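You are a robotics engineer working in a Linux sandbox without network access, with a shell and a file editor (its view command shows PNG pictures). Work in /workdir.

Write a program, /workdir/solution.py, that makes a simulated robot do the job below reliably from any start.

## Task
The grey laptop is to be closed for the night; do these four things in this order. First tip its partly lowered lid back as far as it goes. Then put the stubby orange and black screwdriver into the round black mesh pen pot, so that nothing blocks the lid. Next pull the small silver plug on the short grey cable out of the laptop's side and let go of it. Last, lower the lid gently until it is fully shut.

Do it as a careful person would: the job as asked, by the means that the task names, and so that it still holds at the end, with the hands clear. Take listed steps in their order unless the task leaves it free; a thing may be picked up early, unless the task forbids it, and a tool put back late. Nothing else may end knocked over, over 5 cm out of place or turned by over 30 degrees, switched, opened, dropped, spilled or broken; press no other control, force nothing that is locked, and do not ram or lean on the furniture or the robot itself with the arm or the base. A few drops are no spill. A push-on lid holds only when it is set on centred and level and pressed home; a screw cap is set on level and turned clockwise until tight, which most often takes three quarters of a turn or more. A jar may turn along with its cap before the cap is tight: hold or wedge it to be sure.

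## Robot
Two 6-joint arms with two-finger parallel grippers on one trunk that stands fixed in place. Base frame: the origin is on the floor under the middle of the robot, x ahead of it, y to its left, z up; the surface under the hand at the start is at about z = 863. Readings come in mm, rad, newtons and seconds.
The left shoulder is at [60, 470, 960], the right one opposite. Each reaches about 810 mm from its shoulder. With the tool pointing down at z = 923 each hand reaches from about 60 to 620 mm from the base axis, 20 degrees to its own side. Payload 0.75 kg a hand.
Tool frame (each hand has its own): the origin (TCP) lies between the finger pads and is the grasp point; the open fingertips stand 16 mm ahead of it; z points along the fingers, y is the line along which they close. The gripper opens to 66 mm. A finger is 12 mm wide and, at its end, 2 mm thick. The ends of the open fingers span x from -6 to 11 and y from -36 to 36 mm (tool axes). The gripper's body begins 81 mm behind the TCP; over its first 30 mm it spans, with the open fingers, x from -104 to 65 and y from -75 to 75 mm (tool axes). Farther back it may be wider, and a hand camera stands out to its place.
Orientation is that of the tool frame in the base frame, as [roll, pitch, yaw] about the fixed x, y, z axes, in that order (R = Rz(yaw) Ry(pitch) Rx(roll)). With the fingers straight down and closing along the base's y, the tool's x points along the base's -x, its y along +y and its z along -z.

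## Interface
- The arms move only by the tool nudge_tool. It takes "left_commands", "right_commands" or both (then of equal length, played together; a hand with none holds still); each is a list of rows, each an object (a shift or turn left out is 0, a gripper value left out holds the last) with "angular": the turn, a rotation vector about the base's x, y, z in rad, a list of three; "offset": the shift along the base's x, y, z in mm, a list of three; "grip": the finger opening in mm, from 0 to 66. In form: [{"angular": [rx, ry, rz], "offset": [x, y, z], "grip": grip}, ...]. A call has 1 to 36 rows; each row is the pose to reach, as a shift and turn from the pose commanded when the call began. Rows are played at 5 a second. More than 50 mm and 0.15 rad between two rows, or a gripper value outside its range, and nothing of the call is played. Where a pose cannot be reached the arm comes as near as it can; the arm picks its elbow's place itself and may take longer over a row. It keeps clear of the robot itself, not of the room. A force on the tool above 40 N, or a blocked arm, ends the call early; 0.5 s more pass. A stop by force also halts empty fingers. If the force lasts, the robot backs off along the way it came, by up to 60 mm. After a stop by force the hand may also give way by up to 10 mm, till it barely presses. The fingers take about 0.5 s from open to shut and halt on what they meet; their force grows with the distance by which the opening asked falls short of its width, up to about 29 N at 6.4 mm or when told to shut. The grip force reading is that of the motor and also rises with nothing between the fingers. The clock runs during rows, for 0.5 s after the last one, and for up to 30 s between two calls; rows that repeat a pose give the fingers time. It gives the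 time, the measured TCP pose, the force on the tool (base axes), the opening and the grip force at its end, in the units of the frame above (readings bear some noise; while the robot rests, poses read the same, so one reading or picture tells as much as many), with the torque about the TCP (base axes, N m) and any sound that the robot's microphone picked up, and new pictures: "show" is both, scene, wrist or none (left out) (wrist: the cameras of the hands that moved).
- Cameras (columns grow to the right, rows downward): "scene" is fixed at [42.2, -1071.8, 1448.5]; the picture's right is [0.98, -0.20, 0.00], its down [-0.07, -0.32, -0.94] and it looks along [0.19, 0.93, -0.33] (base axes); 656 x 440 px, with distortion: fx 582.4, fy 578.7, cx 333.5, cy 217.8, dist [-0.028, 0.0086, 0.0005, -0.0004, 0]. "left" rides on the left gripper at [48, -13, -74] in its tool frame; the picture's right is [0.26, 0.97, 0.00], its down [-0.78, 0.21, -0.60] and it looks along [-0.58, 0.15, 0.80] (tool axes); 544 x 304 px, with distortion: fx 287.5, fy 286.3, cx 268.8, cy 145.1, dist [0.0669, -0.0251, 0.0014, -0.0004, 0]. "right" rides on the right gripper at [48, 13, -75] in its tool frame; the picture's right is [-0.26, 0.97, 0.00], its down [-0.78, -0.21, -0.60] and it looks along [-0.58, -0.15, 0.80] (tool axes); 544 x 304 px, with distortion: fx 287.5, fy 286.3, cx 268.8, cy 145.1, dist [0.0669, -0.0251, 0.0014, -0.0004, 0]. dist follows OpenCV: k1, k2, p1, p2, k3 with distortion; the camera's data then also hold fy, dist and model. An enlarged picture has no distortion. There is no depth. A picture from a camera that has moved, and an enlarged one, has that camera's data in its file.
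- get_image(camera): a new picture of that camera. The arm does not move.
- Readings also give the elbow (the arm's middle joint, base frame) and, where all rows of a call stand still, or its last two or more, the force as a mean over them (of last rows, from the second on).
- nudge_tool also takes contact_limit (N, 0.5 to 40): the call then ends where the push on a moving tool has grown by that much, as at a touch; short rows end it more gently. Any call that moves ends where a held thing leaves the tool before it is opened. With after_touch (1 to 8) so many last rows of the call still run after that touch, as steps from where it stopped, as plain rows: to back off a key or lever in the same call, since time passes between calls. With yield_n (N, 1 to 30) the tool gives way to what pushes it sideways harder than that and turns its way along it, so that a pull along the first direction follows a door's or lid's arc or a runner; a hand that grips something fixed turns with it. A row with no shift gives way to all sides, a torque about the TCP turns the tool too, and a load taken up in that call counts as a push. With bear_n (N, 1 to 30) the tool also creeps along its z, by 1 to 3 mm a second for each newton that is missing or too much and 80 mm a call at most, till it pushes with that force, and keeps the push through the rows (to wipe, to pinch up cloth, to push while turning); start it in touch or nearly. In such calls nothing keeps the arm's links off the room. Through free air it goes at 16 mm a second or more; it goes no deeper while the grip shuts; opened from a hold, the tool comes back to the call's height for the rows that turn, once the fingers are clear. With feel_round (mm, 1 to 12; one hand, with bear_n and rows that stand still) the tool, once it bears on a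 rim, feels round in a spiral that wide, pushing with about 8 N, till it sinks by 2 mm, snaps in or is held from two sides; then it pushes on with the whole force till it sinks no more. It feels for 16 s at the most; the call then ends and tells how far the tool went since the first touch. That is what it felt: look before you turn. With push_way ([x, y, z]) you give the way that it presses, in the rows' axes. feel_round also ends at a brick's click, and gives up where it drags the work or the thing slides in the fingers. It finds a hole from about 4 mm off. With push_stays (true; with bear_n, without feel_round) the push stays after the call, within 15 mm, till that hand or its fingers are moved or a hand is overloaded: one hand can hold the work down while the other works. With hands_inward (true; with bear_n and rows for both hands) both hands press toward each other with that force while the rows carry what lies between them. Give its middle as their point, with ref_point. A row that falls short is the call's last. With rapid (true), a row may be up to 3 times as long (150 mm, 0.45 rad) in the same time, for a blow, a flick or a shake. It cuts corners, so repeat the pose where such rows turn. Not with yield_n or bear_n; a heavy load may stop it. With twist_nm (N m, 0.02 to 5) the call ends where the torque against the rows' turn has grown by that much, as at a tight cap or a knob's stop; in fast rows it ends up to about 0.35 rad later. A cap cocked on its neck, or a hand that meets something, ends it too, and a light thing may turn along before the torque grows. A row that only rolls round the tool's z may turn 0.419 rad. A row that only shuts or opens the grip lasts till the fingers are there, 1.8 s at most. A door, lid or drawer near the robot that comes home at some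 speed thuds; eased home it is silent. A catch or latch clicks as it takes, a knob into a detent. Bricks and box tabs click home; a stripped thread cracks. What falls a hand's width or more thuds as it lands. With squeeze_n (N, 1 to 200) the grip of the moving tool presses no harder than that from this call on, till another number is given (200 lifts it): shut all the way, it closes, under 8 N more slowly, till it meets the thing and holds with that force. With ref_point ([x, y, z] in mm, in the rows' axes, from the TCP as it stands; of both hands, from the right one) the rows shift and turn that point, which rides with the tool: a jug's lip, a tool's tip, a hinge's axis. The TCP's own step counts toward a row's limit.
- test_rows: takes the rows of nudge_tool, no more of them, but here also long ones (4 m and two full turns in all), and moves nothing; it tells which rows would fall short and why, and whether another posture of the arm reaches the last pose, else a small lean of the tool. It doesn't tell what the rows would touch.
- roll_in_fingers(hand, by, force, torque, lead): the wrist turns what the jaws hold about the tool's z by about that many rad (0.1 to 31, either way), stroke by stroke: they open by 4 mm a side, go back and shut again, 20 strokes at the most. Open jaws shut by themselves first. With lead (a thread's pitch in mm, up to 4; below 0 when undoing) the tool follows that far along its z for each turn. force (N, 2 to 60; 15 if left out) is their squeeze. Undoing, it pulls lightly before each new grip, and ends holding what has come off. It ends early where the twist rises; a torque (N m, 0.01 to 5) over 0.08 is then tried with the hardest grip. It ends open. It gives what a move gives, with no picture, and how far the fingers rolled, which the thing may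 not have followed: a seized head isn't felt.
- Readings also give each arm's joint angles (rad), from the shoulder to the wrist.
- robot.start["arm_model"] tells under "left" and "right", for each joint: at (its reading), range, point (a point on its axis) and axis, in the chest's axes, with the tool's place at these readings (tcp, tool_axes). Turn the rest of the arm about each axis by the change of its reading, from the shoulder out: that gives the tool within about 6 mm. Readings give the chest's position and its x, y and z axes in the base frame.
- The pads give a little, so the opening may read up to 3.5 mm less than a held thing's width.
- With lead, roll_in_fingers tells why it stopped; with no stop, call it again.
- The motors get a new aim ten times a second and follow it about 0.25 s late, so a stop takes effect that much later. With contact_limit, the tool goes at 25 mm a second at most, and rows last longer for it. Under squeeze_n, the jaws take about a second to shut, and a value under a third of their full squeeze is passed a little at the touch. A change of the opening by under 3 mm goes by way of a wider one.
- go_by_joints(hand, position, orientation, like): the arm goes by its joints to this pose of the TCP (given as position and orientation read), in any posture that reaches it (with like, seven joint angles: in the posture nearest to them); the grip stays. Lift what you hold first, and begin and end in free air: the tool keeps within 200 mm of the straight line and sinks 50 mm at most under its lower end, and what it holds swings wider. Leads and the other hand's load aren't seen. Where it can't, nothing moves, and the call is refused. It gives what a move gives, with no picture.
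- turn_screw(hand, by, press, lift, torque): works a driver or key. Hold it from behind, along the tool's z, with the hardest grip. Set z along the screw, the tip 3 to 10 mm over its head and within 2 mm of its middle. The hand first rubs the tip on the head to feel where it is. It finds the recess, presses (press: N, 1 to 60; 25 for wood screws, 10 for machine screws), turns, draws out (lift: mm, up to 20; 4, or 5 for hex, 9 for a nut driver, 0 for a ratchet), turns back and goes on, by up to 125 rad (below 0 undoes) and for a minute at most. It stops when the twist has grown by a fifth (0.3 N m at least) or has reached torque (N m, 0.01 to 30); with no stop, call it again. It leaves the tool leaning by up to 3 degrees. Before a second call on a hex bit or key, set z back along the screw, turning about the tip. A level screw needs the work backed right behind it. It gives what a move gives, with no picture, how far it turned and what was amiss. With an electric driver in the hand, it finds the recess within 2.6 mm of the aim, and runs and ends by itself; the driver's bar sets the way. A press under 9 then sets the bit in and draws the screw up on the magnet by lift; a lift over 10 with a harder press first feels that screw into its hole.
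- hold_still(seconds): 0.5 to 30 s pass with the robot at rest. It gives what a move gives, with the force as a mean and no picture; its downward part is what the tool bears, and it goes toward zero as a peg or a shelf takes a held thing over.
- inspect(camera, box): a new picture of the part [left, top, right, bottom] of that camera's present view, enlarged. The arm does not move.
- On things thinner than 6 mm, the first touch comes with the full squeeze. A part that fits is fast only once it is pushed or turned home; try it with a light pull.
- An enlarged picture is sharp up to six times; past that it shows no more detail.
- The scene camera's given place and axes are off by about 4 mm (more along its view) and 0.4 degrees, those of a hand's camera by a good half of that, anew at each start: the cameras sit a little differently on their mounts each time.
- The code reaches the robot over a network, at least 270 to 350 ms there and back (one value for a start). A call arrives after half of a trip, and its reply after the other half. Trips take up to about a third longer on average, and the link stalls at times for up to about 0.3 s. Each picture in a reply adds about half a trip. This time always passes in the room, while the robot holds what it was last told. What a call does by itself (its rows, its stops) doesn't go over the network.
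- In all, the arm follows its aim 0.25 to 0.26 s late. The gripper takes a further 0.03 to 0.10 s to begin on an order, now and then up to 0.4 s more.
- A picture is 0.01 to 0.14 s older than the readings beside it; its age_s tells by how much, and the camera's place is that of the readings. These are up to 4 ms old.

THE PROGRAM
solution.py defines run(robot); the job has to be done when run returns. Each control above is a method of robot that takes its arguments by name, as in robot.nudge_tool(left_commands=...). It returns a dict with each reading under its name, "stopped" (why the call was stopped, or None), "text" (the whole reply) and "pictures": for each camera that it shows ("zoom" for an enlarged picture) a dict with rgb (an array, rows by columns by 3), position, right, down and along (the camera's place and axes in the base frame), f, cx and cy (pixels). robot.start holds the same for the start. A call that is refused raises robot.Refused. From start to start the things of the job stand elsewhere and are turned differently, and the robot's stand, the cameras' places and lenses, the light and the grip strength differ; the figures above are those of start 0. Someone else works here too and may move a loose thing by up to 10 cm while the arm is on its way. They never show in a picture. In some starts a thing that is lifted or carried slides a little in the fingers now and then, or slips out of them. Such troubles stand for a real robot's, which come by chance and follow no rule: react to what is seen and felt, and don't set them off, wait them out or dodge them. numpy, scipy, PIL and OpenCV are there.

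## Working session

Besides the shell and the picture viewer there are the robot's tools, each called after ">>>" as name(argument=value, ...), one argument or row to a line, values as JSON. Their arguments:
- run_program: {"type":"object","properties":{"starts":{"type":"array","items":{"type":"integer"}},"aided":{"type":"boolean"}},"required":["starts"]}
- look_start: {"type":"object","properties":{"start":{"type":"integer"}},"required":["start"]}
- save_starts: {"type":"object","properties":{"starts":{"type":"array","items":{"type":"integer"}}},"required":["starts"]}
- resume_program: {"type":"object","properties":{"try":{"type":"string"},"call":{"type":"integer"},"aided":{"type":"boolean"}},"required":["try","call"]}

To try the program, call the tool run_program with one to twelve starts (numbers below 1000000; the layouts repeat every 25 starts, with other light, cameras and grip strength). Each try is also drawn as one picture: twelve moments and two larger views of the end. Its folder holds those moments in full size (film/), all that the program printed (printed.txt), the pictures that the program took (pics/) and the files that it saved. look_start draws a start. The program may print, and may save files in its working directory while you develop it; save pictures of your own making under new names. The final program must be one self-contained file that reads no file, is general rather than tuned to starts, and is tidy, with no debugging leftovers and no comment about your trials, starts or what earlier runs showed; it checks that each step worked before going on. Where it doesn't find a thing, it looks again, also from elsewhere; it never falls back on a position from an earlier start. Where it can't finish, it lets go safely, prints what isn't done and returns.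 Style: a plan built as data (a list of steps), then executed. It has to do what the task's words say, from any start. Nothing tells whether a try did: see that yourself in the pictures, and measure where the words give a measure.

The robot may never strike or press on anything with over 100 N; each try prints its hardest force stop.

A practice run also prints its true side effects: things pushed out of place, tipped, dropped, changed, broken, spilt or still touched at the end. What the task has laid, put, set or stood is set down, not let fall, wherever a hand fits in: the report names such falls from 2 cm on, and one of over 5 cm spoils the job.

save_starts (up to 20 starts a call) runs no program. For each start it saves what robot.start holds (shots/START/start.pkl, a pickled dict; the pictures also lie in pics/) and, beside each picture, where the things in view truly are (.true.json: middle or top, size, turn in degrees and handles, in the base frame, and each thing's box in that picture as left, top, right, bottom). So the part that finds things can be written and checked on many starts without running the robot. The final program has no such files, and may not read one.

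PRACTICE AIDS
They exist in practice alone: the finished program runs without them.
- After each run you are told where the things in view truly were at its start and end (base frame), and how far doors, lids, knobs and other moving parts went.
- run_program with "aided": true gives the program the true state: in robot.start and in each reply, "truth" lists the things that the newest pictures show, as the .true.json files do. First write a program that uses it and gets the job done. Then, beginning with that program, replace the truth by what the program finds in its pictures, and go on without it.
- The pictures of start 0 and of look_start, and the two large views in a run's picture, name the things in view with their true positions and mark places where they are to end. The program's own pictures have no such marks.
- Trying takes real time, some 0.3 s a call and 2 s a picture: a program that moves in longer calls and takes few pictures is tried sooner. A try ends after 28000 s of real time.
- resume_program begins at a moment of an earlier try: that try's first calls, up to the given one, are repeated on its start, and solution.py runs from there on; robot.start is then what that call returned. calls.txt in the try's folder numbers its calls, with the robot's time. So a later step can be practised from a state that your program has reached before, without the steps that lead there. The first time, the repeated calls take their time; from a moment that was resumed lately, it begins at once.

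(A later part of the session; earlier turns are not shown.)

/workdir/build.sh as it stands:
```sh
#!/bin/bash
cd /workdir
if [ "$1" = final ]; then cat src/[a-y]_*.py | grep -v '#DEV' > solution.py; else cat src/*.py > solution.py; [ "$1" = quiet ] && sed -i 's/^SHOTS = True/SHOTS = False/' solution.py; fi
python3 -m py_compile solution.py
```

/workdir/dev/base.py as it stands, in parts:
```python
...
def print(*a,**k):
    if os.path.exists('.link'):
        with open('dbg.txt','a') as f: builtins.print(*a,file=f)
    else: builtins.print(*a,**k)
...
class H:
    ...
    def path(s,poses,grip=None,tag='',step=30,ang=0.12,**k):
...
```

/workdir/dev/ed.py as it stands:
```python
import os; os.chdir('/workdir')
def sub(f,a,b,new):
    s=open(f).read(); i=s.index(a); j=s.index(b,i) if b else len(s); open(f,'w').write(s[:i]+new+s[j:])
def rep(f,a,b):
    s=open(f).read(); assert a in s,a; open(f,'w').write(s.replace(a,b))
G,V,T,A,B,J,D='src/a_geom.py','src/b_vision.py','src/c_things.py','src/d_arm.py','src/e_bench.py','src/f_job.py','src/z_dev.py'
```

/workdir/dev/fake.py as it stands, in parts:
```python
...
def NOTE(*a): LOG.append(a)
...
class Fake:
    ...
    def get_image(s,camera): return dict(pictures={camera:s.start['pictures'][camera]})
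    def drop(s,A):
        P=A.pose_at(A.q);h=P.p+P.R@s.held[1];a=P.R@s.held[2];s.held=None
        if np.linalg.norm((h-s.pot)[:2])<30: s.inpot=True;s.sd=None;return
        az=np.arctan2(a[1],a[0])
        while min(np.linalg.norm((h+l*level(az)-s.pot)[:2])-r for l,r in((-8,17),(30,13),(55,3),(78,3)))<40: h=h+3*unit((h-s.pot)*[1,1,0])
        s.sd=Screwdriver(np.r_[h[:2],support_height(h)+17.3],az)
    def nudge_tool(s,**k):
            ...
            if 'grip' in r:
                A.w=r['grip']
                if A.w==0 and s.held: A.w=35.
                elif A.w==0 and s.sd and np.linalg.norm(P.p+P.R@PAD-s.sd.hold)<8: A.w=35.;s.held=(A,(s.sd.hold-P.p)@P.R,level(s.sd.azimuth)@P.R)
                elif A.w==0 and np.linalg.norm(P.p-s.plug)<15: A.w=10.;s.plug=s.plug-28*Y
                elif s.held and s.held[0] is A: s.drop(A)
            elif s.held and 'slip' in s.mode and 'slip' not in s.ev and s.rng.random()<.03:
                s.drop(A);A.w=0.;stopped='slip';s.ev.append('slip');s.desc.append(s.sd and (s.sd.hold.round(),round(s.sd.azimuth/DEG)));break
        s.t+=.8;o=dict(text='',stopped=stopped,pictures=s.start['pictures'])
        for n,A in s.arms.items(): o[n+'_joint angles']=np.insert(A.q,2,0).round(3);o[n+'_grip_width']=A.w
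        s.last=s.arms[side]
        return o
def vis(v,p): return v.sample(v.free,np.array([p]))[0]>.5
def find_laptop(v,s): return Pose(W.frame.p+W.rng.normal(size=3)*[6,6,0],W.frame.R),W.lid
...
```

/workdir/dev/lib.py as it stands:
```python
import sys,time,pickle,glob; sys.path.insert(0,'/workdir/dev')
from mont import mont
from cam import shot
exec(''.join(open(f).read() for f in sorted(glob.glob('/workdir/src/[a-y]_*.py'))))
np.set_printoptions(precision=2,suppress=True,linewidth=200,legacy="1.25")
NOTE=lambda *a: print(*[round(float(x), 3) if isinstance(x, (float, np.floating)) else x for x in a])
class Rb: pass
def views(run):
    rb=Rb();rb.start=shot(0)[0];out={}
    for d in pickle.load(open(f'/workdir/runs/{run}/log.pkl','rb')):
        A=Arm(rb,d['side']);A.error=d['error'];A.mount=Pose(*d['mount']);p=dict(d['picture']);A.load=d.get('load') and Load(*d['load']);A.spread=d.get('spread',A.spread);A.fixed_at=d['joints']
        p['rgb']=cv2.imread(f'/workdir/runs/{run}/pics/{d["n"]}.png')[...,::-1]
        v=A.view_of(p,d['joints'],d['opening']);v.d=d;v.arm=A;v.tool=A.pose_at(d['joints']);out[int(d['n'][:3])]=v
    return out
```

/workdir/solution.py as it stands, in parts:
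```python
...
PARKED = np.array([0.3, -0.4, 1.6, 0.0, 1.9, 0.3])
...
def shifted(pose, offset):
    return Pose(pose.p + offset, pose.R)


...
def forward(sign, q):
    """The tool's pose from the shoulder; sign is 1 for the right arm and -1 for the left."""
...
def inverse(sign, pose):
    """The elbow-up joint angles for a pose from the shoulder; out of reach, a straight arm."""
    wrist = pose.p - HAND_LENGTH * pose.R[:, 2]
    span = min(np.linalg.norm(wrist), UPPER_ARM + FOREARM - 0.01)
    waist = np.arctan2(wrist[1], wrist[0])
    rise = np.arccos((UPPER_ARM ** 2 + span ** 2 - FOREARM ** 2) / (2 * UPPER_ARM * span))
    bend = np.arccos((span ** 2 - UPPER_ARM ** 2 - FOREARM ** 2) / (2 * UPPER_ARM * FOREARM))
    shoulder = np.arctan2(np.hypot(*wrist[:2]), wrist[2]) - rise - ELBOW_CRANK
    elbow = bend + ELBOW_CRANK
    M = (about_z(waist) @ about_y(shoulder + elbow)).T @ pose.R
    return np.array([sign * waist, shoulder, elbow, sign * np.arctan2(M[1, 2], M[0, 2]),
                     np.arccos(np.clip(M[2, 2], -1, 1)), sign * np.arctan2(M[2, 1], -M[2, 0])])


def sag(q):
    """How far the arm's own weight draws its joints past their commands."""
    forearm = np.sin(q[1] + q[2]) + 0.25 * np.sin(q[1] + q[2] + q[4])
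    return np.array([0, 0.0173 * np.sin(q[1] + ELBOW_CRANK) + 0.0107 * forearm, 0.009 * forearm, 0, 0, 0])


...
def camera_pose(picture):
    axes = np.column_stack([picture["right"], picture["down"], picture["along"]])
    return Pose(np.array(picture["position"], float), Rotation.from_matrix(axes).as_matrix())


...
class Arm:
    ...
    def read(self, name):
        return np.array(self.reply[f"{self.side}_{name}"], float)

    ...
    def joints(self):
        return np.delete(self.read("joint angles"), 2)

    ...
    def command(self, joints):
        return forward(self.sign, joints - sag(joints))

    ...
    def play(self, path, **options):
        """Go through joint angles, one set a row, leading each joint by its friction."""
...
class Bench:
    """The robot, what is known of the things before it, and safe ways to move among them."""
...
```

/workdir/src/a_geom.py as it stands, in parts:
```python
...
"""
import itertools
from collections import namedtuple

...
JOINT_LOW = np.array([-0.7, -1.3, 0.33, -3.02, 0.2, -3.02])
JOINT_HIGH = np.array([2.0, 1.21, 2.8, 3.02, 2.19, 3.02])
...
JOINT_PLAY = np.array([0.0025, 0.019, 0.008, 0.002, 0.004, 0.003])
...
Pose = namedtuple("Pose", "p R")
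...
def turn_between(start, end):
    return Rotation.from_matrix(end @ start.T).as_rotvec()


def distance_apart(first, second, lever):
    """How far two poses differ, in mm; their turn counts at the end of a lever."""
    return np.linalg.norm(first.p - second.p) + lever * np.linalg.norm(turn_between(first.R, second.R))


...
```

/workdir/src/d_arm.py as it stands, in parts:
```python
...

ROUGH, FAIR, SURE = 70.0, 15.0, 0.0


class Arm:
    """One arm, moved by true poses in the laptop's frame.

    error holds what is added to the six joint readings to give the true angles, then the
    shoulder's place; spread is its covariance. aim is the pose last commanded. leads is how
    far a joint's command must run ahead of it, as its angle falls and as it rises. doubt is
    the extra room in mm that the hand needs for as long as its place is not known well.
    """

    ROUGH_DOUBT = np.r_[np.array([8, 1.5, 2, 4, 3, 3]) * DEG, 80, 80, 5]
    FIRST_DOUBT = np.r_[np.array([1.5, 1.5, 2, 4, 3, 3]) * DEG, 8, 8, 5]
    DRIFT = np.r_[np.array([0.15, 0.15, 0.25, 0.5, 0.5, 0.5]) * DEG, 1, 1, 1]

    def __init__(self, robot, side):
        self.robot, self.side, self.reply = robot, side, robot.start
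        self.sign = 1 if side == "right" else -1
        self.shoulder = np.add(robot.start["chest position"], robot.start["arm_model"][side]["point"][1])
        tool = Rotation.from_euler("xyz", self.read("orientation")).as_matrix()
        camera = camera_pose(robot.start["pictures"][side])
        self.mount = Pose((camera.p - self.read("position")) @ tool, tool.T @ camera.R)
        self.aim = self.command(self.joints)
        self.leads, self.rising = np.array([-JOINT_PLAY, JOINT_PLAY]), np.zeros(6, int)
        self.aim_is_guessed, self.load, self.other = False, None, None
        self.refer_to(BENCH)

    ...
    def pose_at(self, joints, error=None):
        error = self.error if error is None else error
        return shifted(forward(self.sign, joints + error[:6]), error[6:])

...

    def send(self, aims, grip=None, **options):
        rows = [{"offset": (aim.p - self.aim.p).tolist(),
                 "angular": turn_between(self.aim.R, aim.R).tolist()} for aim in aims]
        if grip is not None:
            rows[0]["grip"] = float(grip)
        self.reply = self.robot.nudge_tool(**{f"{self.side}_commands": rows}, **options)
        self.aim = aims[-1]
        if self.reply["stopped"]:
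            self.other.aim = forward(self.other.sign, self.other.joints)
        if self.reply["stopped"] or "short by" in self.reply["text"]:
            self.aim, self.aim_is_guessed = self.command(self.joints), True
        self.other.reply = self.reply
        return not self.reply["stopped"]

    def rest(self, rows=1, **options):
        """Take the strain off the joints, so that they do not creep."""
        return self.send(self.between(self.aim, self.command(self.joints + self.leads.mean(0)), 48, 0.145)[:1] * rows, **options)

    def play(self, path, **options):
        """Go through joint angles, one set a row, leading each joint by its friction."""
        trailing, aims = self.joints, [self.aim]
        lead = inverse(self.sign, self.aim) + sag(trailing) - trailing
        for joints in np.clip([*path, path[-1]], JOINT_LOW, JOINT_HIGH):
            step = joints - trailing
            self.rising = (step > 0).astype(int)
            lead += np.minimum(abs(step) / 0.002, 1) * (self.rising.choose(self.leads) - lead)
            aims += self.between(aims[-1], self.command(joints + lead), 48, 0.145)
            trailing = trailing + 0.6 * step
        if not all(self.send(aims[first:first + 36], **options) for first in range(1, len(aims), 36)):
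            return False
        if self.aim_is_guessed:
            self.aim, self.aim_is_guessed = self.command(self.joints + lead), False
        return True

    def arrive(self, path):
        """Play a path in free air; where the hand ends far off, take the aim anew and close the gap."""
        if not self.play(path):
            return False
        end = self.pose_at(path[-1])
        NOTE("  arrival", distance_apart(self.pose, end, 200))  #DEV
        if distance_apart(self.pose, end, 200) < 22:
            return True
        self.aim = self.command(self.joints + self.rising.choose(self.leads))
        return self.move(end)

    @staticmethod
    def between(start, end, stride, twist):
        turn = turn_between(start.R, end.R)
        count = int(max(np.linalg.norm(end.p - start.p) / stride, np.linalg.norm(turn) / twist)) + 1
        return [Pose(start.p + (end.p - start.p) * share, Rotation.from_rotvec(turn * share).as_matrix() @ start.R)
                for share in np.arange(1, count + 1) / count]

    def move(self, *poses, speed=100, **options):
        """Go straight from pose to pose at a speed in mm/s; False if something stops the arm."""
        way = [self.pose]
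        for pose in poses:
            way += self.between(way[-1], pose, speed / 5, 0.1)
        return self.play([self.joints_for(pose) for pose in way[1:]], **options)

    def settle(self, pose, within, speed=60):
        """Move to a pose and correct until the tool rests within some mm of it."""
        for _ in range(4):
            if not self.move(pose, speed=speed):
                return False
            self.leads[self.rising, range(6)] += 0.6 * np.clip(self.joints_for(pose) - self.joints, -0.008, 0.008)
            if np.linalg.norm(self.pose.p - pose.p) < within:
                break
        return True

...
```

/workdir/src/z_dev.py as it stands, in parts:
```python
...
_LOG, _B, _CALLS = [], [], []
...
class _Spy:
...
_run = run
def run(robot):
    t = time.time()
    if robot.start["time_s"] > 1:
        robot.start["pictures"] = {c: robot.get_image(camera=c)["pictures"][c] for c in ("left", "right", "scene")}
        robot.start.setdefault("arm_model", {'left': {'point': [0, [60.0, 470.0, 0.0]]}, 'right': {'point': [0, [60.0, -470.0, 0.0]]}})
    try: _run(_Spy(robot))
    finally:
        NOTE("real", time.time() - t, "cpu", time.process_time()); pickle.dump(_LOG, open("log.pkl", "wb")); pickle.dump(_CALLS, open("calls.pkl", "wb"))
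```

```bash
cd /workdir && grep -n "^grasp\|^at pick\|ODD\|^screwdriver\|TROUBLE\|^STEP\|orange in" runs/025_start314/dbg.txt | cut -c1-220; grep -A6 "^at pick" runs/025_start314/dbg.txt | grep "#" | cut -c1-120;  for m in none potslip; do OMP_NUM_THREADS=1 python3 dev/fake.py 60 $m; done
```

```text
1:STEP tip the lid back 0
49:STEP put the screwdriver into the pen pot 0
86:screwdriver None 0.55
87:screwdriver None 0.55
94:screwdriver None 0.55
95:screwdriver None 0.55
104:screwdriver Screwdriver(hold=array([-217.19, -121.78,   17.3 ]), azimuth=5.562856055185257) 0.724
111:screwdriver Screwdriver(hold=array([-244.81,  -83.46,   17.3 ]), azimuth=5.36379020478639) 0.994
112:grasp right 24.0 0.0 Screwdriver(hold=array([-178. ,   85. ,   29.3]), azimuth=1.0471975511965976) roll 0.0
119:screwdriver Screwdriver(hold=array([-247.81,  -83.46,   17.3 ]), azimuth=5.380456871453057) 0.931
125:screwdriver Screwdriver(hold=array([-246.81,  -82.96,   17.3 ]), azimuth=5.380456871453057) 0.943
129:at pick [-1.17 -0.7   0.17]
155:screwdriver Screwdriver(hold=array([-176.71,   91.5 ,   29.3 ]), azimuth=1.0726646259971648) 0.99
164:screwdriver Screwdriver(hold=array([-177.02,   91.94,   29.3 ]), azimuth=1.0740658503988658) 1.014
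165:grasp right 38.0 0.0 None roll 0.0
170:screwdriver Screwdriver(hold=array([-176.52,   93.44,   29.3 ]), azimuth=1.0740658503988658) 0.93
173:screwdriver Screwdriver(hold=array([-176.02,   93.94,   29.3 ]), azimuth=1.0573991837321992) 0.93
175:at pick [-0.76 -1.25 -1.25]
181:   #112 388.0 r 3 [-177.7   91.    86.2] w 0.0 F [-5.3, -11.6, -3.0] ODD ['stopped in row 3 (right hand): the held thing left the tool; the commanded pose is now the measured one']
194:screwdriver Screwdriver(hold=array([-161.42,   63.62,   29.3 ]), azimuth=1.2462634015954637) 1.034
203:screwdriver Screwdriver(hold=array([-162.15,   64.15,   29.3 ]), azimuth=1.1745329251994328) 1.061
204:grasp right 38.0 0.0 None roll 0.0
209:screwdriver Screwdriver(hold=array([-161.65,   63.15,   29.3 ]), azimuth=1.1911995918660994) 0.934
215:screwdriver Screwdriver(hold=array([-160.65,   63.65,   29.3 ]), azimuth=1.207866258532766) 0.943
220:at pick [ 6.27 -5.43  5.  ]
226:   #146 441.5 r 3 [-161.2   60.7   85.7] w 0.0 F [-5.4, -9.3, -2.8] ODD ['stopped in row 3 (right hand): the held thing left the tool; the commanded pose is now the measured one']
238:screwdriver Screwdriver(hold=array([-159.71,   58.79,   29.3 ]), azimuth=1.0967304763960306) 0.887
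245:screwdriver Screwdriver(hold=array([-160.51,   59.62,   29.3 ]), azimuth=1.1745329251994328) 1.069
246:grasp right 38.0 0.0 None roll 0.0
251:screwdriver Screwdriver(hold=array([-158.51,   60.12,   29.3 ]), azimuth=1.1911995918660996) 0.946
255:screwdriver Screwdriver(hold=array([-158.51,   59.62,   29.3 ]), azimuth=1.1911995918660996) 0.957
260:at pick [ 0.75 -1.09 -6.43]
292:orange in pot 771.44
293:STEP pull the plug 0
320:   #213 545.9 r 12 [ -46.6 -196.8   19.2] w 9.9 F [27.0, 19.0, -1.0] ODD ['heard: pop']
331:STEP shut the lid 0
   #75 326.7 r 3 [-249.4  -82.7   23.9] w 33.6 F [-0.4, -1.0, -5.3] 
   #76 328.2 r 3 [-248.6  -82.6   36.1] w 31.6 F [1.1, 0.4, -9.2] 
   #77 329.7 r 3 [-248.4  -83.    37.5] w 31.0 F [1.7, 5.2, -2.5] 
   #78 331.2 r 3 [-246.9  -81.2   66.3] w 31.0 F [0.3, 4.1, -7.7] 
   #109 382.5 r 3 [-177.    90.    36.4] w 31.6 F [-3.0, -4.1, -0.2] 
   #110 383.9 r 3 [-176.7   89.8   51. ] w 31.6 F [5.9, 9.5, -6.4] 
   #111 385.4 r 3 [-175.2   88.1   52.3] w 31.0 F [-0.8, 1.3, -4.7] 
   #112 388.0 r 3 [-177.7   91.    86.2] w 0.0 F [-5.3, -11.6, -3.0] ODD ['stopped in row 3 (right hand): the held thing
   #143 436.1 r 3 [-154.4   54.5   42.9] w 35.4 F [9.6, 13.2, 0.0] 
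   #144 437.7 r 3 [-153.7   53.5   61. ] w 35.1 F [-0.1, 1.2, -8.9] 
   #145 439.1 r 3 [-152.8   52.6   62.2] w 34.5 F [6.8, 9.8, -1.6] 
   #146 441.5 r 3 [-161.2   60.7   85.7] w 0.0 F [-5.4, -9.3, -2.8] ODD ['stopped in row 3 (right hand): the held thing 
   #172 483.6 r 3 [-159.5   57.3   29.9] w 35.1 F [-4.9, -9.0, 0.0] 
   #173 485.1 r 3 [-159.6   57.6   35. ] w 34.8 F [0.0, 1.7, -9.7] 
   #174 486.6 r 3 [-159.6   58.4   36.3] w 34.2 F [0.1, -2.3, -0.4] 
   #175 488.2 r 4 [-160.1   57.6   67.8] w 34.2 F [1.1, 0.4, -9.5] 
60 (True, (), (), (), 0)
time [208.4 256.5 308.2]
50 (True, ('slip',), (), (), 0)
7 (True, (), (), (), 0)
2 (True, ('limit', 'slip'), (), (), 0)
      9 [455. 116.] [-32.  47.] 119 [-254. -195.    0.] (array([-32.,  47.,  31.]), 119)
      44 [505.  16.] [ -60. -139.] 154 [-262.  -89.    0.] (array([ -67., -114.,   31.]), 144)
1 (False, ('limit', 'slip'), (), ('Stopped: the check kept failing. Not done: pull the plug, sh',), 0)
      15 [505. 116.] [-163.   90.] 159 [-219. -195.    0.] (array([-166.,   90.,   29.]), -151)
time [201. 281. 547.]
```

```bash
cd /workdir && for d in 022_start305 023_start317 017_start113 017_start21 013_start16; do echo $d; grep -A6 "^at pick\|^at plug" runs/$d/dbg.txt | grep "#\|^at " | cut -c1-70 | awk '/^at/{printf "\n%s |",$0;next}{gsub(/.*[rl] [0-9]+ \[/,"[");gsub(/ F.*/,"");printf " %s",$0}'; echo; grep -c "left the tool" runs/$d/dbg.txt; done; sed -n 181,262p runs/025_start314/dbg.txt | grep "#\|arrival" | cut -c1-100
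```

```text
022_start305

at pick [ 1.78  0.52 -0.69] | [-108.1   14.4   36.6] w 36.2 [-107.6   14.    40.2] w 36.0 [-106.4   14.2   40.1] w 35.3 [-110.    12.    67.3] w 35.3 [-136.7   -9.7  139.6] w 0.0 [-134.9   -7.   138.1] w 66.1
at pick [-0.08 -0.37 -0.78] | [-110.1   10.    40.7] w 34.6 [-110.     7.5   54.2] w 34.4 [-110.     7.2   57.7] w 33.8 [-109.1    7.1   81.5] w 33.8 [-163.    63.3   76.5] w 33.8 [-178.9   88.    72.6] w 33.8
at pick [0.74 1.63 0.03] | [-177.4   83.6   35.5] w 35.6 [-177.1   82.3   37.5] w 35.6 [-177.    81.6   38.5] w 34.9 [-177.5   80.1   68.1] w 34.9 [-279.4 -162.7  217.5] w 34.9
at plug [ 0.12 -0.73 -1.08] [ 0.    0.17 -0.98] | [ -42.5 -164.4   16.4] w 9.9 [ -41.7 -192.2   16.6] w 9.9 [ -41.6 -192.3   17.2] w 23.9 [ -41.6 -200.2   82.1] w 23.9 [ -41.4 -199.6   84.1] w 66.1
1
023_start317

at pick [ 1.02 -0.66 -0.47] | [-72.2 -81.9  37.3] w 35.3 [-72.4 -81.3  39.1] w 35.3 [-72.1 -81.7  40.2] w 34.4 [-74.4 -81.3  69.4] w 34.4 [-179.7   18.3   68.7] w 34.4
at pick [-0.33  0.63 -1.83] | [-177.8   10.5   33.8] w 35.6 [-176.4   10.    37.3] w 35.6 [-176.3   10.    38.4] w 34.7 [-177.3   11.2   71.3] w 34.7 [-214.2  -43.4  175. ] w 0.0 [-212.9  -42.1  177.2] w 66.0
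at pick [-1.04 -0.76 -0.19] | [-187.4   68.5   36.1] w 35.6 [-186.6   67.9   43.9] w 35.6 [-186.9   67.7   44.4] w 35.0 [-185.6   67.    72.9] w 35.0 [-175.2   86.6   72.2] w 35.0
at pick [ 0.68  0.09 -0.64] | [-180.3   84.5   37. ] w 35.6 [-177.9   86.3   47. ] w 35.6 [-177.6   87.    48.4] w 35.0 [-179.    86.3   75.7] w 35.0 [-284.4 -162.3  213. ] w 35.0
at plug [ 0.   -0.07 -0.5 ] [ 0.    0.17 -0.98] | [ -42.8 -163.9   16.9] w 9.9 [ -43.7 -193.3   16.8] w 9.9 [ -42.6 -193.    18.3] w 23.9 [ -38.9 -203.9   92.5] w 23.9 [ -37.6 -204.2   95.2] w 65.7
1
017_start113

at pick [0.32 0.07 1.69] | [-91.7 -85.6  35.5] w 35.1 [-93.2 -86.4  36.4] w 34.7 [-93.2 -86.4  35.1] w 34.1 [-91.  -84.8  71. ] w 0.0 [-91.1 -84.6  71. ] w 49.0 [-90.5 -85.6 135.5] w 49.0
at pick [0.06 0.73 1.94] | [-84.5 -90.9  39.7] w 35.5 [-84.2 -90.7  47.2] w 35.5 [-83.8 -90.5  47.2] w 34.7 [-83.7 -91.3  72.3] w 0.0 [-83.8 -91.1  72.3] w 48.9 [-83.6 -93.5 137.1] w 48.9
at pick [ 0.01 -0.61  0.45] | [-77.8 -99.5  37.7] w 38.2 [-77.7 -99.4  45.5] w 33.9 [-77.7 -99.4  45.5] w 33.4 [-78.6 -98.6  71.6] w 33.4 [-177.5   51.9   70.3] w 33.4
at pick [-0.89  1.55  0.04] | [-176.6   48.8   37.5] w 35.6 [-176.7   48.5   40.7] w 35.5 [-176.5   49.7   41.8] w 34.8 [-178.    45.4   68.6] w 34.8 [-277.5 -166.   214.5] w 34.8
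at plug [ 0.36 -1.03  0.43] [ 0.    0.17 -0.98] | [ -42.4 -164.8   17.9] w 9.8 [ -42.8 -193.7   18.5] w 9.8 [ -43.  -194.2   18.6] w 23.8 [ -45.4 -203.    83.7] w 23.8 [ -45.8 -203.1   83.1] w 65.8
1
017_start21

at pick [ 0.73  0.05 -1.42] | [-107.9  -78.2   36.4] w 35.6 [-107.5  -78.    41.4] w 35.6 [-106.8  -77.8   40.5] w 34.8 [-108.7  -77.9   73.9] w 0.0 [-108.7  -77.9   73.9] w 49.1 [-109.   -78.   139.7] w 49.1
at pick [ 0.47 -0.02  0.04] | [-88.  -74.   38.7] w 35.6 [-88.1 -74.1  45.5] w 35.6 [-87.5 -73.8  45.5] w 35.1 [-88.6 -73.6  70.9] w 35.1 [-178.6   84.5   70.4] w 35.1
at pick [1.22 0.5  1.16] | [-180.1   82.8   36.8] w 35.6 [-180.2   83.5   42.4] w 35.6 [-180.2   83.1   43.5] w 34.8 [-179.7   80.6   69. ] w 34.8 [-281.1 -163.   214.2] w 34.6
at plug [-0.31  0.95  0.19] [ 0.    0.17 -0.98] | [ -43.1 -163.2   17.3] w 9.9 [ -42.3 -192.2   17.5] w 9.9 [ -42.4 -192.4   18.3] w 23.9 [ -43.2 -204.2   85.5] w 23.9 [ -42.9 -204.4   83.7] w 65.8
1
013_start16

at pick [-0.53 -1.63  0.96] | [-130.4   24.4   38.9] w 35.6 [-130.2   23.6   45.2] w 35.6 [-129.8   23.8   46.1] w 34.5 [-129.2   24.4   77.9] w 0.0 [-130.3   24.5   78.2] w 48.4 [-130.2   25.9  143.1] w 48.4
at pick [-0.38 -1.07 -0.11] | [-129.2   35.8   37.8] w 35.6 [-130.5   36.4   43.5] w 35.6 [-129.8   36.4   44.6] w 35.2 [-130.7   37.2   73.7] w 0.0 [-130.7   37.4   73.4] w 48.4 [-131.5   38.8  135.6] w 48.4
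at pick [-0.75 -0.67  1.34] | [-132.4   43.7   37.6] w 35.6 [-132.6   44.5   44.8] w 35.6 [-132.8   44.4   45.8] w 35.0 [-131.4   43.3   72.4] w 35.0 [-176.9   86.1   73.8] w 34.5 [-177.    85.8   44.3] w 34.5
at pick [-34.17 -10.57 136.57] | [-215.4   68.2  165.9] w 34.1 [-217.2   67.3  173.1] w 19.1 [-217.4   69.1  174.9] w 0.0 [-170.9   83.6   95. ] w 0.0 [-170.1   85.1   98.9] w 49.3 [-210.7   84.2  170.4] w 49.3
2
   #112 388.0 r 3 [-177.7   91.    86.2] w 0.0 F [-5.3, -11.6, -3.0] ODD ['stopped in row 3 (right h
   #115 390.6 r 3 [-175.8   92.    87.9] w 49.3 F [-4.8, -10.5, 0.7] 
   #116 392.9 r 7 [-186.6   63.6  144.3] w 49.3 F [8.7, 16.5, -0.5] 
   #117 394.4 r 3 [-188.5   65.1  144.7] w 66.1 F [-7.2, -13.8, -3.3] 
   #118 396.6 r 6 [-227.8  -49.4  175.6] w 66.1 F [2.7, 3.9, -5.7] 
  arrival 6.415
   #120 400.1 r 6 [-243.5    1.8  162.4] w 66.1 F [-6.2, -18.3, -6.6] 
  arrival 22.707
   #121 401.6 r 3 [-236.1   -8.9  189.6] w 66.1 F [0.0, 2.3, -7.4] 
   #123 405.4 r 7 [-227.2   28.6  158.2] w 66.1 F [8.0, 23.6, 5.5] 
  arrival 22.849
   #124 406.9 r 3 [-234.1   34.6  130.2] w 66.1 F [-1.5, -5.6, 1.5] 
   #126 410.6 r 7 [-252.    72.5  126.3] w 66.1 F [-4.3, -24.4, -6.0] 
  arrival 23.62
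   #127 412.0 r 3 [-243.2   65.1  156.7] w 66.1 F [7.1, 28.5, 6.6] 
   #129 415.3 r 3 [-242.1   66.   157.9] w 49.0 F [2.9, 13.4, 1.3] 
   #130 418.9 r 14 [-168.9   27.7   96.1] w 49.0 F [0.9, 3.1, 6.5] 
  arrival 12.428
   #132 421.8 r 3 [-169.4   36.3   78.2] w 49.0 F [-6.9, -12.8, 0.3] 
   #133 423.0 r 2 [-170.8   36.    76.6] w 49.0 F [-11.9, -17.5, -1.7] 
   #134 424.4 r 2 [-171.9   39.8   79.9] w 49.0 F [-1.0, -1.2, 0.9] 
   #135 425.6 r 2 [-170.    38.3   79.9] w 49.0 F [1.8, 4.2, 1.5] 
   #137 429.1 r 6 [-164.4   61.5   36.1] w 49.0 F [-10.4, -17.8, 1.4] 
   #138 430.4 r 2 [-163.6   60.3   34. ] w 49.0 F [-6.3, -12.0, 1.5] 
   #139 431.6 r 2 [-163.5   60.4   32.5] w 49.0 F [-12.2, -20.5, -0.3] 
   #140 433.0 r 2 [-155.5   55.3   40.7] w 49.0 F [-3.4, -3.9, -5.1] 
   #143 436.1 r 3 [-154.4   54.5   42.9] w 35.4 F [9.6, 13.2, 0.0] 
   #144 437.7 r 3 [-153.7   53.5   61. ] w 35.1 F [-0.1, 1.2, -8.9] 
   #145 439.1 r 3 [-152.8   52.6   62.2] w 34.5 F [6.8, 9.8, -1.6] 
   #146 441.5 r 3 [-161.2   60.7   85.7] w 0.0 F [-5.4, -9.3, -2.8] ODD ['stopped in row 3 (right ha
   #149 444.1 r 3 [-159.2   62.9   88.7] w 48.7 F [-11.5, -19.4, -1.9] 
   #150 446.5 r 7 [-168.5   32.6  141.5] w 48.7 F [11.3, 18.4, -1.3] 
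   #151 448.0 r 3 [-169.6   35.2  144.4] w 65.8 F [-11.4, -16.7, -4.3] 
   #152 450.7 r 9 [-230.6  -45.6  179.8] w 65.8 F [11.1, 19.5, 4.4] 
  arrival 9.085
   #154 454.2 r 6 [-240.6    4.2  163.6] w 65.8 F [-7.3, -22.1, -8.1] 
  arrival 18.193
   #156 458.0 r 7 [-227.5   28.4  146.6] w 65.8 F [8.5, 21.2, 3.2] 
  arrival 10.672
   #158 461.7 r 7 [-246.6   71.3  127.6] w 65.8 F [-5.2, -22.8, -6.4] 
  arrival 19.523
   #160 464.9 r 3 [-248.4   81.7  124.7] w 48.7 F [4.1, 13.1, 5.6] 
   #161 468.8 r 15 [-173.1   29.2   93.3] w 48.7 F [13.6, 20.6, -0.6] 
  arrival 5.508
   #163 471.9 r 3 [-167.2   37.7   63.5] w 48.7 F [-10.6, -16.7, -0.7] 
   #164 473.4 r 3 [-166.6   35.6   76.9] w 48.7 F [6.5, 12.0, -5.5] 
   #166 477.0 r 5 [-161.1   61.9   29.5] w 48.7 F [-6.8, -13.1, 5.2] 
   #167 478.2 r 2 [-157.8   57.5   37.7] w 48.7 F [14.6, 22.8, -2.5] 
   #168 479.5 r 2 [-160.1   58.2   37.2] w 48.7 F [14.6, 22.6, -2.9] 
   #169 480.8 r 2 [-158.9   55.6   29.3] w 48.7 F [-11.1, -19.9, 3.8] 
```

```bash
cd /workdir && cat src/[a-e]_*.py | grep -v '#DEV' > solution.py && cat >> solution.py <<'E'

def run(robot):
    np.set_printoptions(precision=4, suppress=True, linewidth=200)
    b = Bench(robot); a = b.right
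    def lead(): return inverse(a.sign, a.aim) + sag(a.joints) - a.joints
    def probe(tag):
        q = a.joints.copy(); out = []
        for s in (1, -1):
            a.play(np.linspace(a.joints, q - s * .08, 3)[1:]); a.play(np.linspace(a.joints, q, 5)[1:]); out.append(lead())
        print(tag, "mean", (out[0] + out[1]) / 2, "half", (out[0] - out[1]) / 2)
    def anchor():
        a.aim = a.command(a.joints); q = a.joints; t = a.reply["time_s"]
        a.reply = robot.go_by_joints(hand=a.side, position=(a.aim.p + a.shoulder).tolist(), orientation=Rotation.from_matrix(a.aim.R).as_euler("xyz").tolist(), like=a.read("joint angles").tolist())
        print(a.reply["text"][:300].replace("\n", " | "), "...", a.reply["text"][-200:].replace("\n", " | ")); print("moved", a.joints - q, a.reply["time_s"] - t)
        a.aim_is_guessed = False
    print(forward(1, a.joints).p + a.shoulder - a.read("position"))
    a.play(np.linspace(a.joints, PARKED, 15)); probe("plain")
    anchor(); probe("anchored")
    a.play(np.linspace(a.joints, [1.0, .3, .9, .3, 1.8, 1.2], 15)); probe("out")
    a.aim = shifted(a.aim, [6, -5, 9]); probe("spoilt")
    anchor(); probe("anchored")
    anchor(); probe("anchored")
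    a = b.left; probe("left")
    anchor(); probe("left anchored")
E
```

```text
(no output)
```

>>> run_program(
  starts=[3],
  aided=true,
)

```text
start 3: the program ran to its end; ended at 67 s after 38 calls; force stops 0; side effects: none; picture: runs/026_start3/film.png
truly, at the start (base frame, mm): laptop lid middle [425.0, 103.0, 975.0], turned to 70.0 degrees (shut 0.0, open 130.0); stubby screwdriver middle [292.0, 125.0, 892.0], turned 111.0 degrees; pen pot top [275.0, -123.0, 867.0], turned -90.0 degrees; silver adapter plug middle [480.0, -53.0, 870.0], turned 23.0 degrees; ring mint middle [443.0, -404.0, 990.0], turned -90.0 degrees; cardboard shuttle plate middle [465.0, -435.0, 990.0], turned to -0.0 degrees (shut -60.0, open 110.0); cardboard mint feeder middle [478.0, -456.0, 985.0], turned -90.0 degrees; yellow sensor jumper wire middle [383.0, -320.0, 954.0]; orange sensor jumper wire middle [392.0, -323.0, 947.0]; brown servo wire middle [369.0, -506.0, 896.0]; red servo wire middle [369.0, -509.0, 896.0]; yellow servo wire middle [370.0, -512.0, 895.0]; violet sensor jumper wire middle [401.0, -315.0, 944.0]; grey sensor jumper wire middle [409.0, -318.0, 943.0]; teal link wire middle [341.0, -331.0, 909.0]; teal servo jumper wire middle [337.0, -401.0, 882.0]
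truly, at the end (base frame, mm): laptop lid middle [425.0, 103.0, 975.0], turned to 70.0 degrees (shut 0.0, open 130.0); stubby screwdriver middle [292.0, 125.0, 892.0], turned 111.0 degrees; pen pot top [275.0, -123.0, 867.0], turned -90.0 degrees; silver adapter plug middle [480.0, -53.0, 870.0], turned 23.0 degrees; pen pot middle [275.0, -123.0, 912.0], turned -90.0 degrees; brown header bridge wire middle [270.0, -187.0, 899.0]; rear white controller jumper wire middle [322.0, -242.0, 933.0]; grey ground jumper wire middle [337.0, -236.0, 931.0]; orange hook clip jumper wire middle [272.0, -216.0, 899.0]; right ctrl key middle [379.0, 6.0, 876.0], slid to -0.0 (shut 0.0, open 1.0); left arrow key middle [386.0, -12.0, 876.0], slid to -0.0 (shut 0.0, open 1.0); right alt key middle [370.0, 25.0, 876.0], slid to -0.0 (shut 0.0, open 1.0); teal controller jumper's controller pin middle [290.0, -203.0, 888.0], turned -63.0 degrees; red supply jumper's controller pin middle [285.0, -205.0, 888.0], turned -63.0 degrees; up arrow key middle [393.0, -29.0, 876.0], slid to -0.0 (shut 0.0, open 1.0); front white controller jumper wire middle [321.0, -246.0, 925.0]
truly, parts that move: laptop lid turns from 0 (shut) to 130 (open) degrees: 70 at the start, 70 to 70 on the way, 70 at the end; cardboard shuttle plate turns from -60 (shut) to 110 (open) degrees: -0 at the start, -0 to -0 on the way, -0 at the end; left ctrl key slides from 0 (shut) to 1 (open) mm: -0 at the start, -0 to -0 on the way, -0 at the end; left alt key slides from 0 (shut) to 1 (open) mm: -0 at the start, -0 to -0 on the way, -0 at the end; fn key slides from 0 (shut) to 1 (open) mm: -0 at the start, -0 to -0 on the way, -0 at the end; menu key slides from 0 (shut) to 1 (open) mm: -0 at the start,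 -0 to -0 on the way, -0 at the end; left shift key slides from 0 (shut) to 1 (open) mm: -0 at the start, -0 to -0 on the way, -0 at the end; z key slides from 0 (shut) to 1 (open) mm: -0 at the start, -0 to -0 on the way, -0 at the end
0005] half [ 0.005   0.0142  0.0045 -0.0005  0.0045  0.0045]
out mean [ 0.002  -0.0084  0.0145  0.0015 -0.0065  0.001 ] half [0.0045 0.0221 0.0055 0.0005 0.0055 0.002 ]
spoilt mean [-0.021   0.0095 -0.0479  0.0105  0.0415 -0.007 ] half [0.0025 0.0182 0.008  0.0035 0.0025 0.001 ]
time_s: 37.2 | left_position: [250.8, 146.6, 1189.4] | left_orientation: [3.133, -0.004, 3.14] | left_wrist_force: [-0.5, 0.1, -0.4] | left_torque: [-0.02, -0.02, -0.01] | left_grip_width: 66.0 | left_grasp_force: 0.0 | left_joint angles: [1.038, 0.19, 0.0, 0.874, -0.002, 2.087, 1.035] | left_elbow: [118.0, 371.0,  ... ht_joint angles: [1.023, 0.297, 0.0, 0.941, 0.286, 1.756, 1.203] | right_elbow: [135.4, -347.1, 1228.9] | chest position: [-0.1, 0.1, 960.0] | chest axes: [[1.0, 0.0, 0.0], [0.0, 1.0, 0.0], [0.0, 0.0, 1.0]]
moved [ 0.     0.    -0.001  0.     0.    -0.001] 1.0
anchored mean [ 0.001  -0.003   0.004   0.002  -0.0025  0.    ] half [0.0035 0.0187 0.008  0.002  0.0045 0.003 ]
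time_s: 45.0 | left_position: [250.8, 146.6, 1189.4] | left_orientation: [3.133, -0.004, 3.14] | left_wrist_force: [-0.1, 1.3, -0.9] | left_torque: [-0.05, 0.03, 0.03] | left_grip_width: 66.0 | left_grasp_force: 0.0 | left_joint angles: [1.038, 0.19, 0.0, 0.874, -0.002, 2.087, 1.035] | left_elbow: [118.0, 371.0, 12 ... ight_joint angles: [1.023, 0.3, 0.0, 0.935, 0.284, 1.759, 1.203] | right_elbow: [136.0, -346.0, 1229.1] | chest position: [-0.1, 0.1, 960.0] | chest axes: [[1.0, 0.0, 0.0], [0.0, 1.0, 0.0], [0.0, 0.0, 1.0]]
moved [ 0.     0.    -0.002  0.     0.     0.   ] 1.0
anchored mean [ 0.0005 -0.0034  0.0015  0.0015  0.0005 -0.0005] half [ 0.006   0.0172  0.0115 -0.0015  0.0035  0.0055]
left mean [-0.001  -0.0088 -0.003  -0.001   0.001  -0.0025] half [0.0035 0.0206 0.002  0.001  0.004  0.0025]
time_s: 59.8 | left_position: [251.6, 144.7, 1188.8] | left_orientation: [3.136, 0.0, 3.14] | left_wrist_force: [-2.9, 4.6, -5.5] | left_torque: [-0.13, -0.22, -0.01] | left_grip_width: 66.0 | left_grasp_force: 0.1 | left_joint angles: [1.04, 0.194, 0.0, 0.871, -0.002, 2.082, 1.037] | left_elbow: [118.9, 370.0, 124 ... ht_joint angles: [1.025, 0.298, 0.0, 0.932, 0.279, 1.756, 1.204] | right_elbow: [135.1, -346.0, 1228.9] | chest position: [-0.1, 0.1, 960.0] | chest axes: [[1.0, 0.0, 0.0], [0.0, 1.0, 0.0], [0.0, 0.0, 1.0]]
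moved [ 0.    -0.007  0.     0.    -0.004  0.   ] 1.0999999999999943
left anchored mean [ 0.     -0.0005 -0.002  -0.002   0.0015 -0.0015] half [0.0025 0.0211 0.001  0.004  0.0075 0.0045]
```

```bash
cd /workdir && head -c 300 runs/026_start3/printed.txt; python3 - <<'E'
exec(open('dev/ed.py').read())
rep(A,'''        self.aim = self.command(self.joints)
        self.leads, self.rising = np.array([-JOINT_PLAY, JOINT_PLAY]), np.zeros(6, int)
        self.aim_is_guessed, self.load, self.other = False, None, None
''','''        self.leads, self.rising = USUAL_LEADS.copy(), np.zeros(6, int)
        self.aim = self.load = self.other = None
''')
rep(A,"aim is the pose last commanded. leads is how\n    far a joint's command must run ahead of it, as its angle falls and as it rises. doubt is\n    the extra room in mm that the hand needs for as long as its place is not known well.",
 "aim is the pose last commanded, or None after\n    a stop. leads is how far a joint's command must run ahead of it, as its angle falls and as it\n    rises. doubt is the extra room in mm that the hand needs while its place is not known well.")
sub(A,"    def send(self","    def rest(self",'''    def take_aim(self):
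        """The commanded pose, which rows count from; if it is not known, the present one is set."""
        if self.aim is None:
            self.aim = self.command(np.clip(self.joints, JOINT_LOW, JOINT_HIGH))
            position = self.read("position") + self.aim.p - forward(self.sign, self.joints).p
            with contextlib.suppress(self.robot.Refused):
                self.reply = self.robot.go_by_joints(
                    hand=self.side, position=position.tolist(), like=self.read("joint angles").tolist(),
                    orientation=Rotation.from_matrix(self.aim.R).as_euler("xyz").tolist())
        return self.aim

    def send(self, aims, grip=None, **options):
        start = self.take_aim()
        rows = [{"offset": (aim.p - start.p).tolist(), "angular": turn_between(start.R, aim.R).tolist()}
                for aim in aims]
        if grip is not None:
            rows[0]["grip"] = float(grip)
        self.reply = self.other.reply = self.robot.nudge_tool(**{f"{self.side}_commands": rows}, **options)
        self.aim = aims[-1]
        if self.reply["stopped"]:
            self.aim = self.other.aim = None
        return not self.reply["stopped"]

''')
E
grep -h "short by" runs/*/dbg.txt | cut -c1-400 | tail -12; grep -c "short by" runs/*/dbg.txt | grep -v ":0"; grep -h "arrival" runs/0{17,22,23}*/dbg.txt | awk '{print $2}' | sort -n | awk '{a[NR]=$1}END{print NR,a[int(NR/2)],a[int(NR*.9)],a[int(NR*.99)],a[NR]}'
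```

```text
[-0.2629  0.1778 -0.064 ]
plain mean [ 0.0035 -0.0054  0.005  -0.0025 -0.006   0.0015] half [-0.001   0.0133  0.009   0.0045  0.003  -0.0025]
time_s: 11.7 | left_position: [250.8, 146.6, 1189.3] | left_orientation: [3.134, -0.004, 3.14] | left_wrist_force: [-0.8, -0.5, -1.5] | left_torque: [-0.09, 0   #141 290.2 r 1 [-203.8   -2.   241.6] w 66.0 F [-2.0, -7.3, -2.4] ODD ['right hand out of reach, approached as far as the arm can: row 1 (row 1: the arm is stretched; short by 28.0 mm and 0.122 rad)']
   #142 291.6 r 8 [-199.7   -5.9  244.4] w 66.0 F [-2.6, -4.1, -2.4] ODD ['right hand out of reach, approached as far as the arm can: row 1 (row 1: the arm is stretched; short by 33.0 mm and 0.087 rad)']
   #143 292.7 r 1 [-199.9   -7.3  246.7] w 66.0 F [-0.5, -4.7, -1.2] ODD ['right hand out of reach, approached as far as the arm can: row 1 (row 1: the arm is stretched; short by 25.0 mm and 0.105 rad)']
   #144 294.0 r 9 [-201.8   -6.1  247. ] w 66.0 F [-1.5, -5.8, -0.7] ODD ['right hand out of reach, approached as far as the arm can: row 1 (row 1: the arm is stretched; short by 21.0 mm and 0.105 rad)']
   #145 295.0 r 1 [-203.9   -4.8  250.1] w 66.0 F [-0.4, -3.2, 1.5] ODD ['right hand out of reach, approached as far as the arm can: row 1 (row 1: the arm is stretched; short by 26.0 mm and 0.105 rad)']
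   #146 296.4 r 16 [-205.    -5.6  251.4] w 66.0 F [0.4, -3.9, -0.1] ODD ['right hand out of reach, approached as far as the arm can: row 1 (row 1: the arm is stretched; short by 23.0 mm and 0.087 rad)']
   #149 303.2 l 9 [-180.6  115.5  196. ] w 65.6 F [-8.8, 33.8, -7.4] ODD ['left hand out of reach, approached as far as the arm can: row 8 (row 8: the arm would meet the other arm; short by 7.0 mm and 0.105 rad)']
   #155 314.9 r 3 [-205.1   -5.5  251. ] w 48.6 F [-0.9, 2.0, 3.7] ODD ['right hand out of reach, approached as far as the arm can: row 1 (row 1: the arm is stretched; short by 41.0 mm and 0.07 rad)']
   #157 319.4 r 21 [-205.    -5.5  250. ] w 48.6 F [1.4, 0.9, 4.4] ODD ['right hand out of reach, approached as far as the arm can: row 1 (row 1: the arm is stretched; short by 44.0 mm and 0.07 rad)']
   #158 320.4 r 1 [-204.2   -4.6  246.3] w 48.6 F [-2.5, -7.9, -4.2] ODD ['right hand out of reach, approached as far as the arm can: row 1 (row 1: the arm is stretched; short by 20.0 mm and 0.14 rad)']
   #159 321.8 r 3 [-207.    -4.7  251.1] w 48.6 F [-2.5, -9.1, -3.6] ODD ['right hand out of reach, approached as far as the arm can: row 1 (row 1: the arm is stretched; short by 19.0 mm and 0.14 rad)']
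   #160 322.8 r 13 [-207.6   -5.   250.1] w 48.6 F [1.3, 1.9, 2.2] ODD ['right hand out of reach, approached as far as the arm can: row 1 (row 1: the arm is stretched; short by 12.0 mm and 0.122 rad)']
runs/013_start16/dbg.txt:30
1254 3.767 6.266 9.468 16.505
```

```bash
cd /workdir && python3 - <<'E'
exec(open('dev/ed.py').read())
rep(A,'''        self.aim = aims[-1]
        if self.reply["stopped"]:
''','''        self.aim = None if "short by" in self.reply["text"] else aims[-1]
        if self.reply["stopped"]:
''')
sub(A,"    def rest(self","    @staticmethod",'''    def rest(self, rows=1, **options):
        """Take the strain off the joints, so that they do not creep."""
        way = between(self.take_aim(), self.command(self.joints + self.leads.mean(0)), *LONGEST_ROW)
        return self.send(way[:1] * rows, **options)

    def play(self, path):
        """Go through joint angles, one set a row, leading each joint by its friction."""
        aims, trailing = [self.take_aim()], self.joints
        lead = inverse(self.sign, aims[0]) + sag(trailing) - trailing
        for joints in np.clip([*path, path[-1]], JOINT_LOW, JOINT_HIGH):
            step = joints - trailing
            self.rising = (step > 0).astype(int)
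            lead += np.minimum(abs(step) / 0.002, 1) * (self.rising.choose(self.leads) - lead)
            aims += between(aims[-1], self.command(joints + lead), *LONGEST_ROW)
            trailing = trailing + 0.6 * step
        return all(self.send(aims[first:first + MOST_ROWS]) for first in range(1, len(aims), MOST_ROWS))

    def arrive(self, path):
        """Play a path in free air; False if the hand is stopped or ends far off."""
        played = self.play(path)
        NOTE("  arrival", distance_apart(self.pose, self.pose_at(path[-1]), 200) * played)  #DEV
        return played and distance_apart(self.pose, self.pose_at(path[-1]), 200) < 30

''')
sub(A,"    @staticmethod","    def move(self","")
rep(A,"    def move(self, *poses, speed=100, **options):","    def move(self, *poses, speed=100):")
rep(A,"way += self.between(way[-1], pose, speed / 5, 0.1)","way += between(way[-1], pose, speed / 5, 0.1)")
rep(A,"for pose in way[1:]], **options)","for pose in way[1:]])")
rep(A,'''-0.008, 0.008)
''','''-0.008, 0.008)
            self.leads = np.clip(self.leads, USUAL_LEADS - 0.012, USUAL_LEADS + 0.012)
''')
rep(A,"ROUGH, FAIR, SURE = 70.0, 15.0, 0.0\n","ROUGH, FAIR, SURE = 70.0, 15.0, 0.0\nLONGEST_ROW, MOST_ROWS = (48.0, 0.145), 36\nUSUAL_LEADS = np.array([-JOINT_PLAY, JOINT_PLAY])\n")
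rep(G,"import itertools\n","import contextlib\nimport itertools\n")
rep(G,"def distance_apart(",'''def between(start, end, stride, twist):
    """Evenly spaced poses after a start and up to an end, each within a stride and a twist of the last."""
    turn = turn_between(start.R, end.R)
    count = int(max(np.linalg.norm(end.p - start.p) / stride, np.linalg.norm(turn) / twist)) + 1
    return [Pose(start.p + (end.p - start.p) * share, Rotation.from_rotvec(turn * share).as_matrix() @ start.R)
            for share in np.arange(1, count + 1) / count]


def distance_apart(''')
rep('dev/fake.py',"    def drop(s,A):",'''    def go_by_joints(s,hand,position,orientation,like):
        A=s.arms[hand];A.aim=Pose(np.array(position)-A.shoulder,Rotation.from_euler('xyz',orientation).as_matrix());return s.out(None)
    def out(s,stopped):
        o=dict(text='',stopped=stopped,pictures=s.start['pictures'])
        for n,A in s.arms.items(): o[n+'_joint angles']=np.insert(A.q,2,0).round(3);o[n+'_grip_width']=A.w;o[n+'_position']=forward(A.sign,A.q).p+A.shoulder
        return o
    def drop(s,A):''')
sub('dev/fake.py',"        s.t+=.8;o=","def vis(","        s.t+=.8;return s.out(stopped)\n")
rep(D,'''    try: _run(_Spy(robot))
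    finally:
''','''    try: _run(_Spy(robot))
    finally:
        NOTE("leads", *[((a.leads - USUAL_LEADS) * 1000).round().astype(int).tolist() for a in (_B[0].right, _B[0].left)])
''')
E
grep -n "options\|\.aim" src/[ef]*.py; OMP_NUM_THREADS=1 python3 dev/fake.py 60 potslip; ./build.sh quiet
```

```text
52 (True, ('slip',), (), (), 0)
7 (True, (), (), (), 0)
1 (True, ('hitpot', 'slip'), (), (), 0)
      42 [455. 116.] [-115.  -99.] 116 [-268.  -89.    0.] (array([-330., -116.,   17.]), 75)
time [197.6 256.4 379.4]
```

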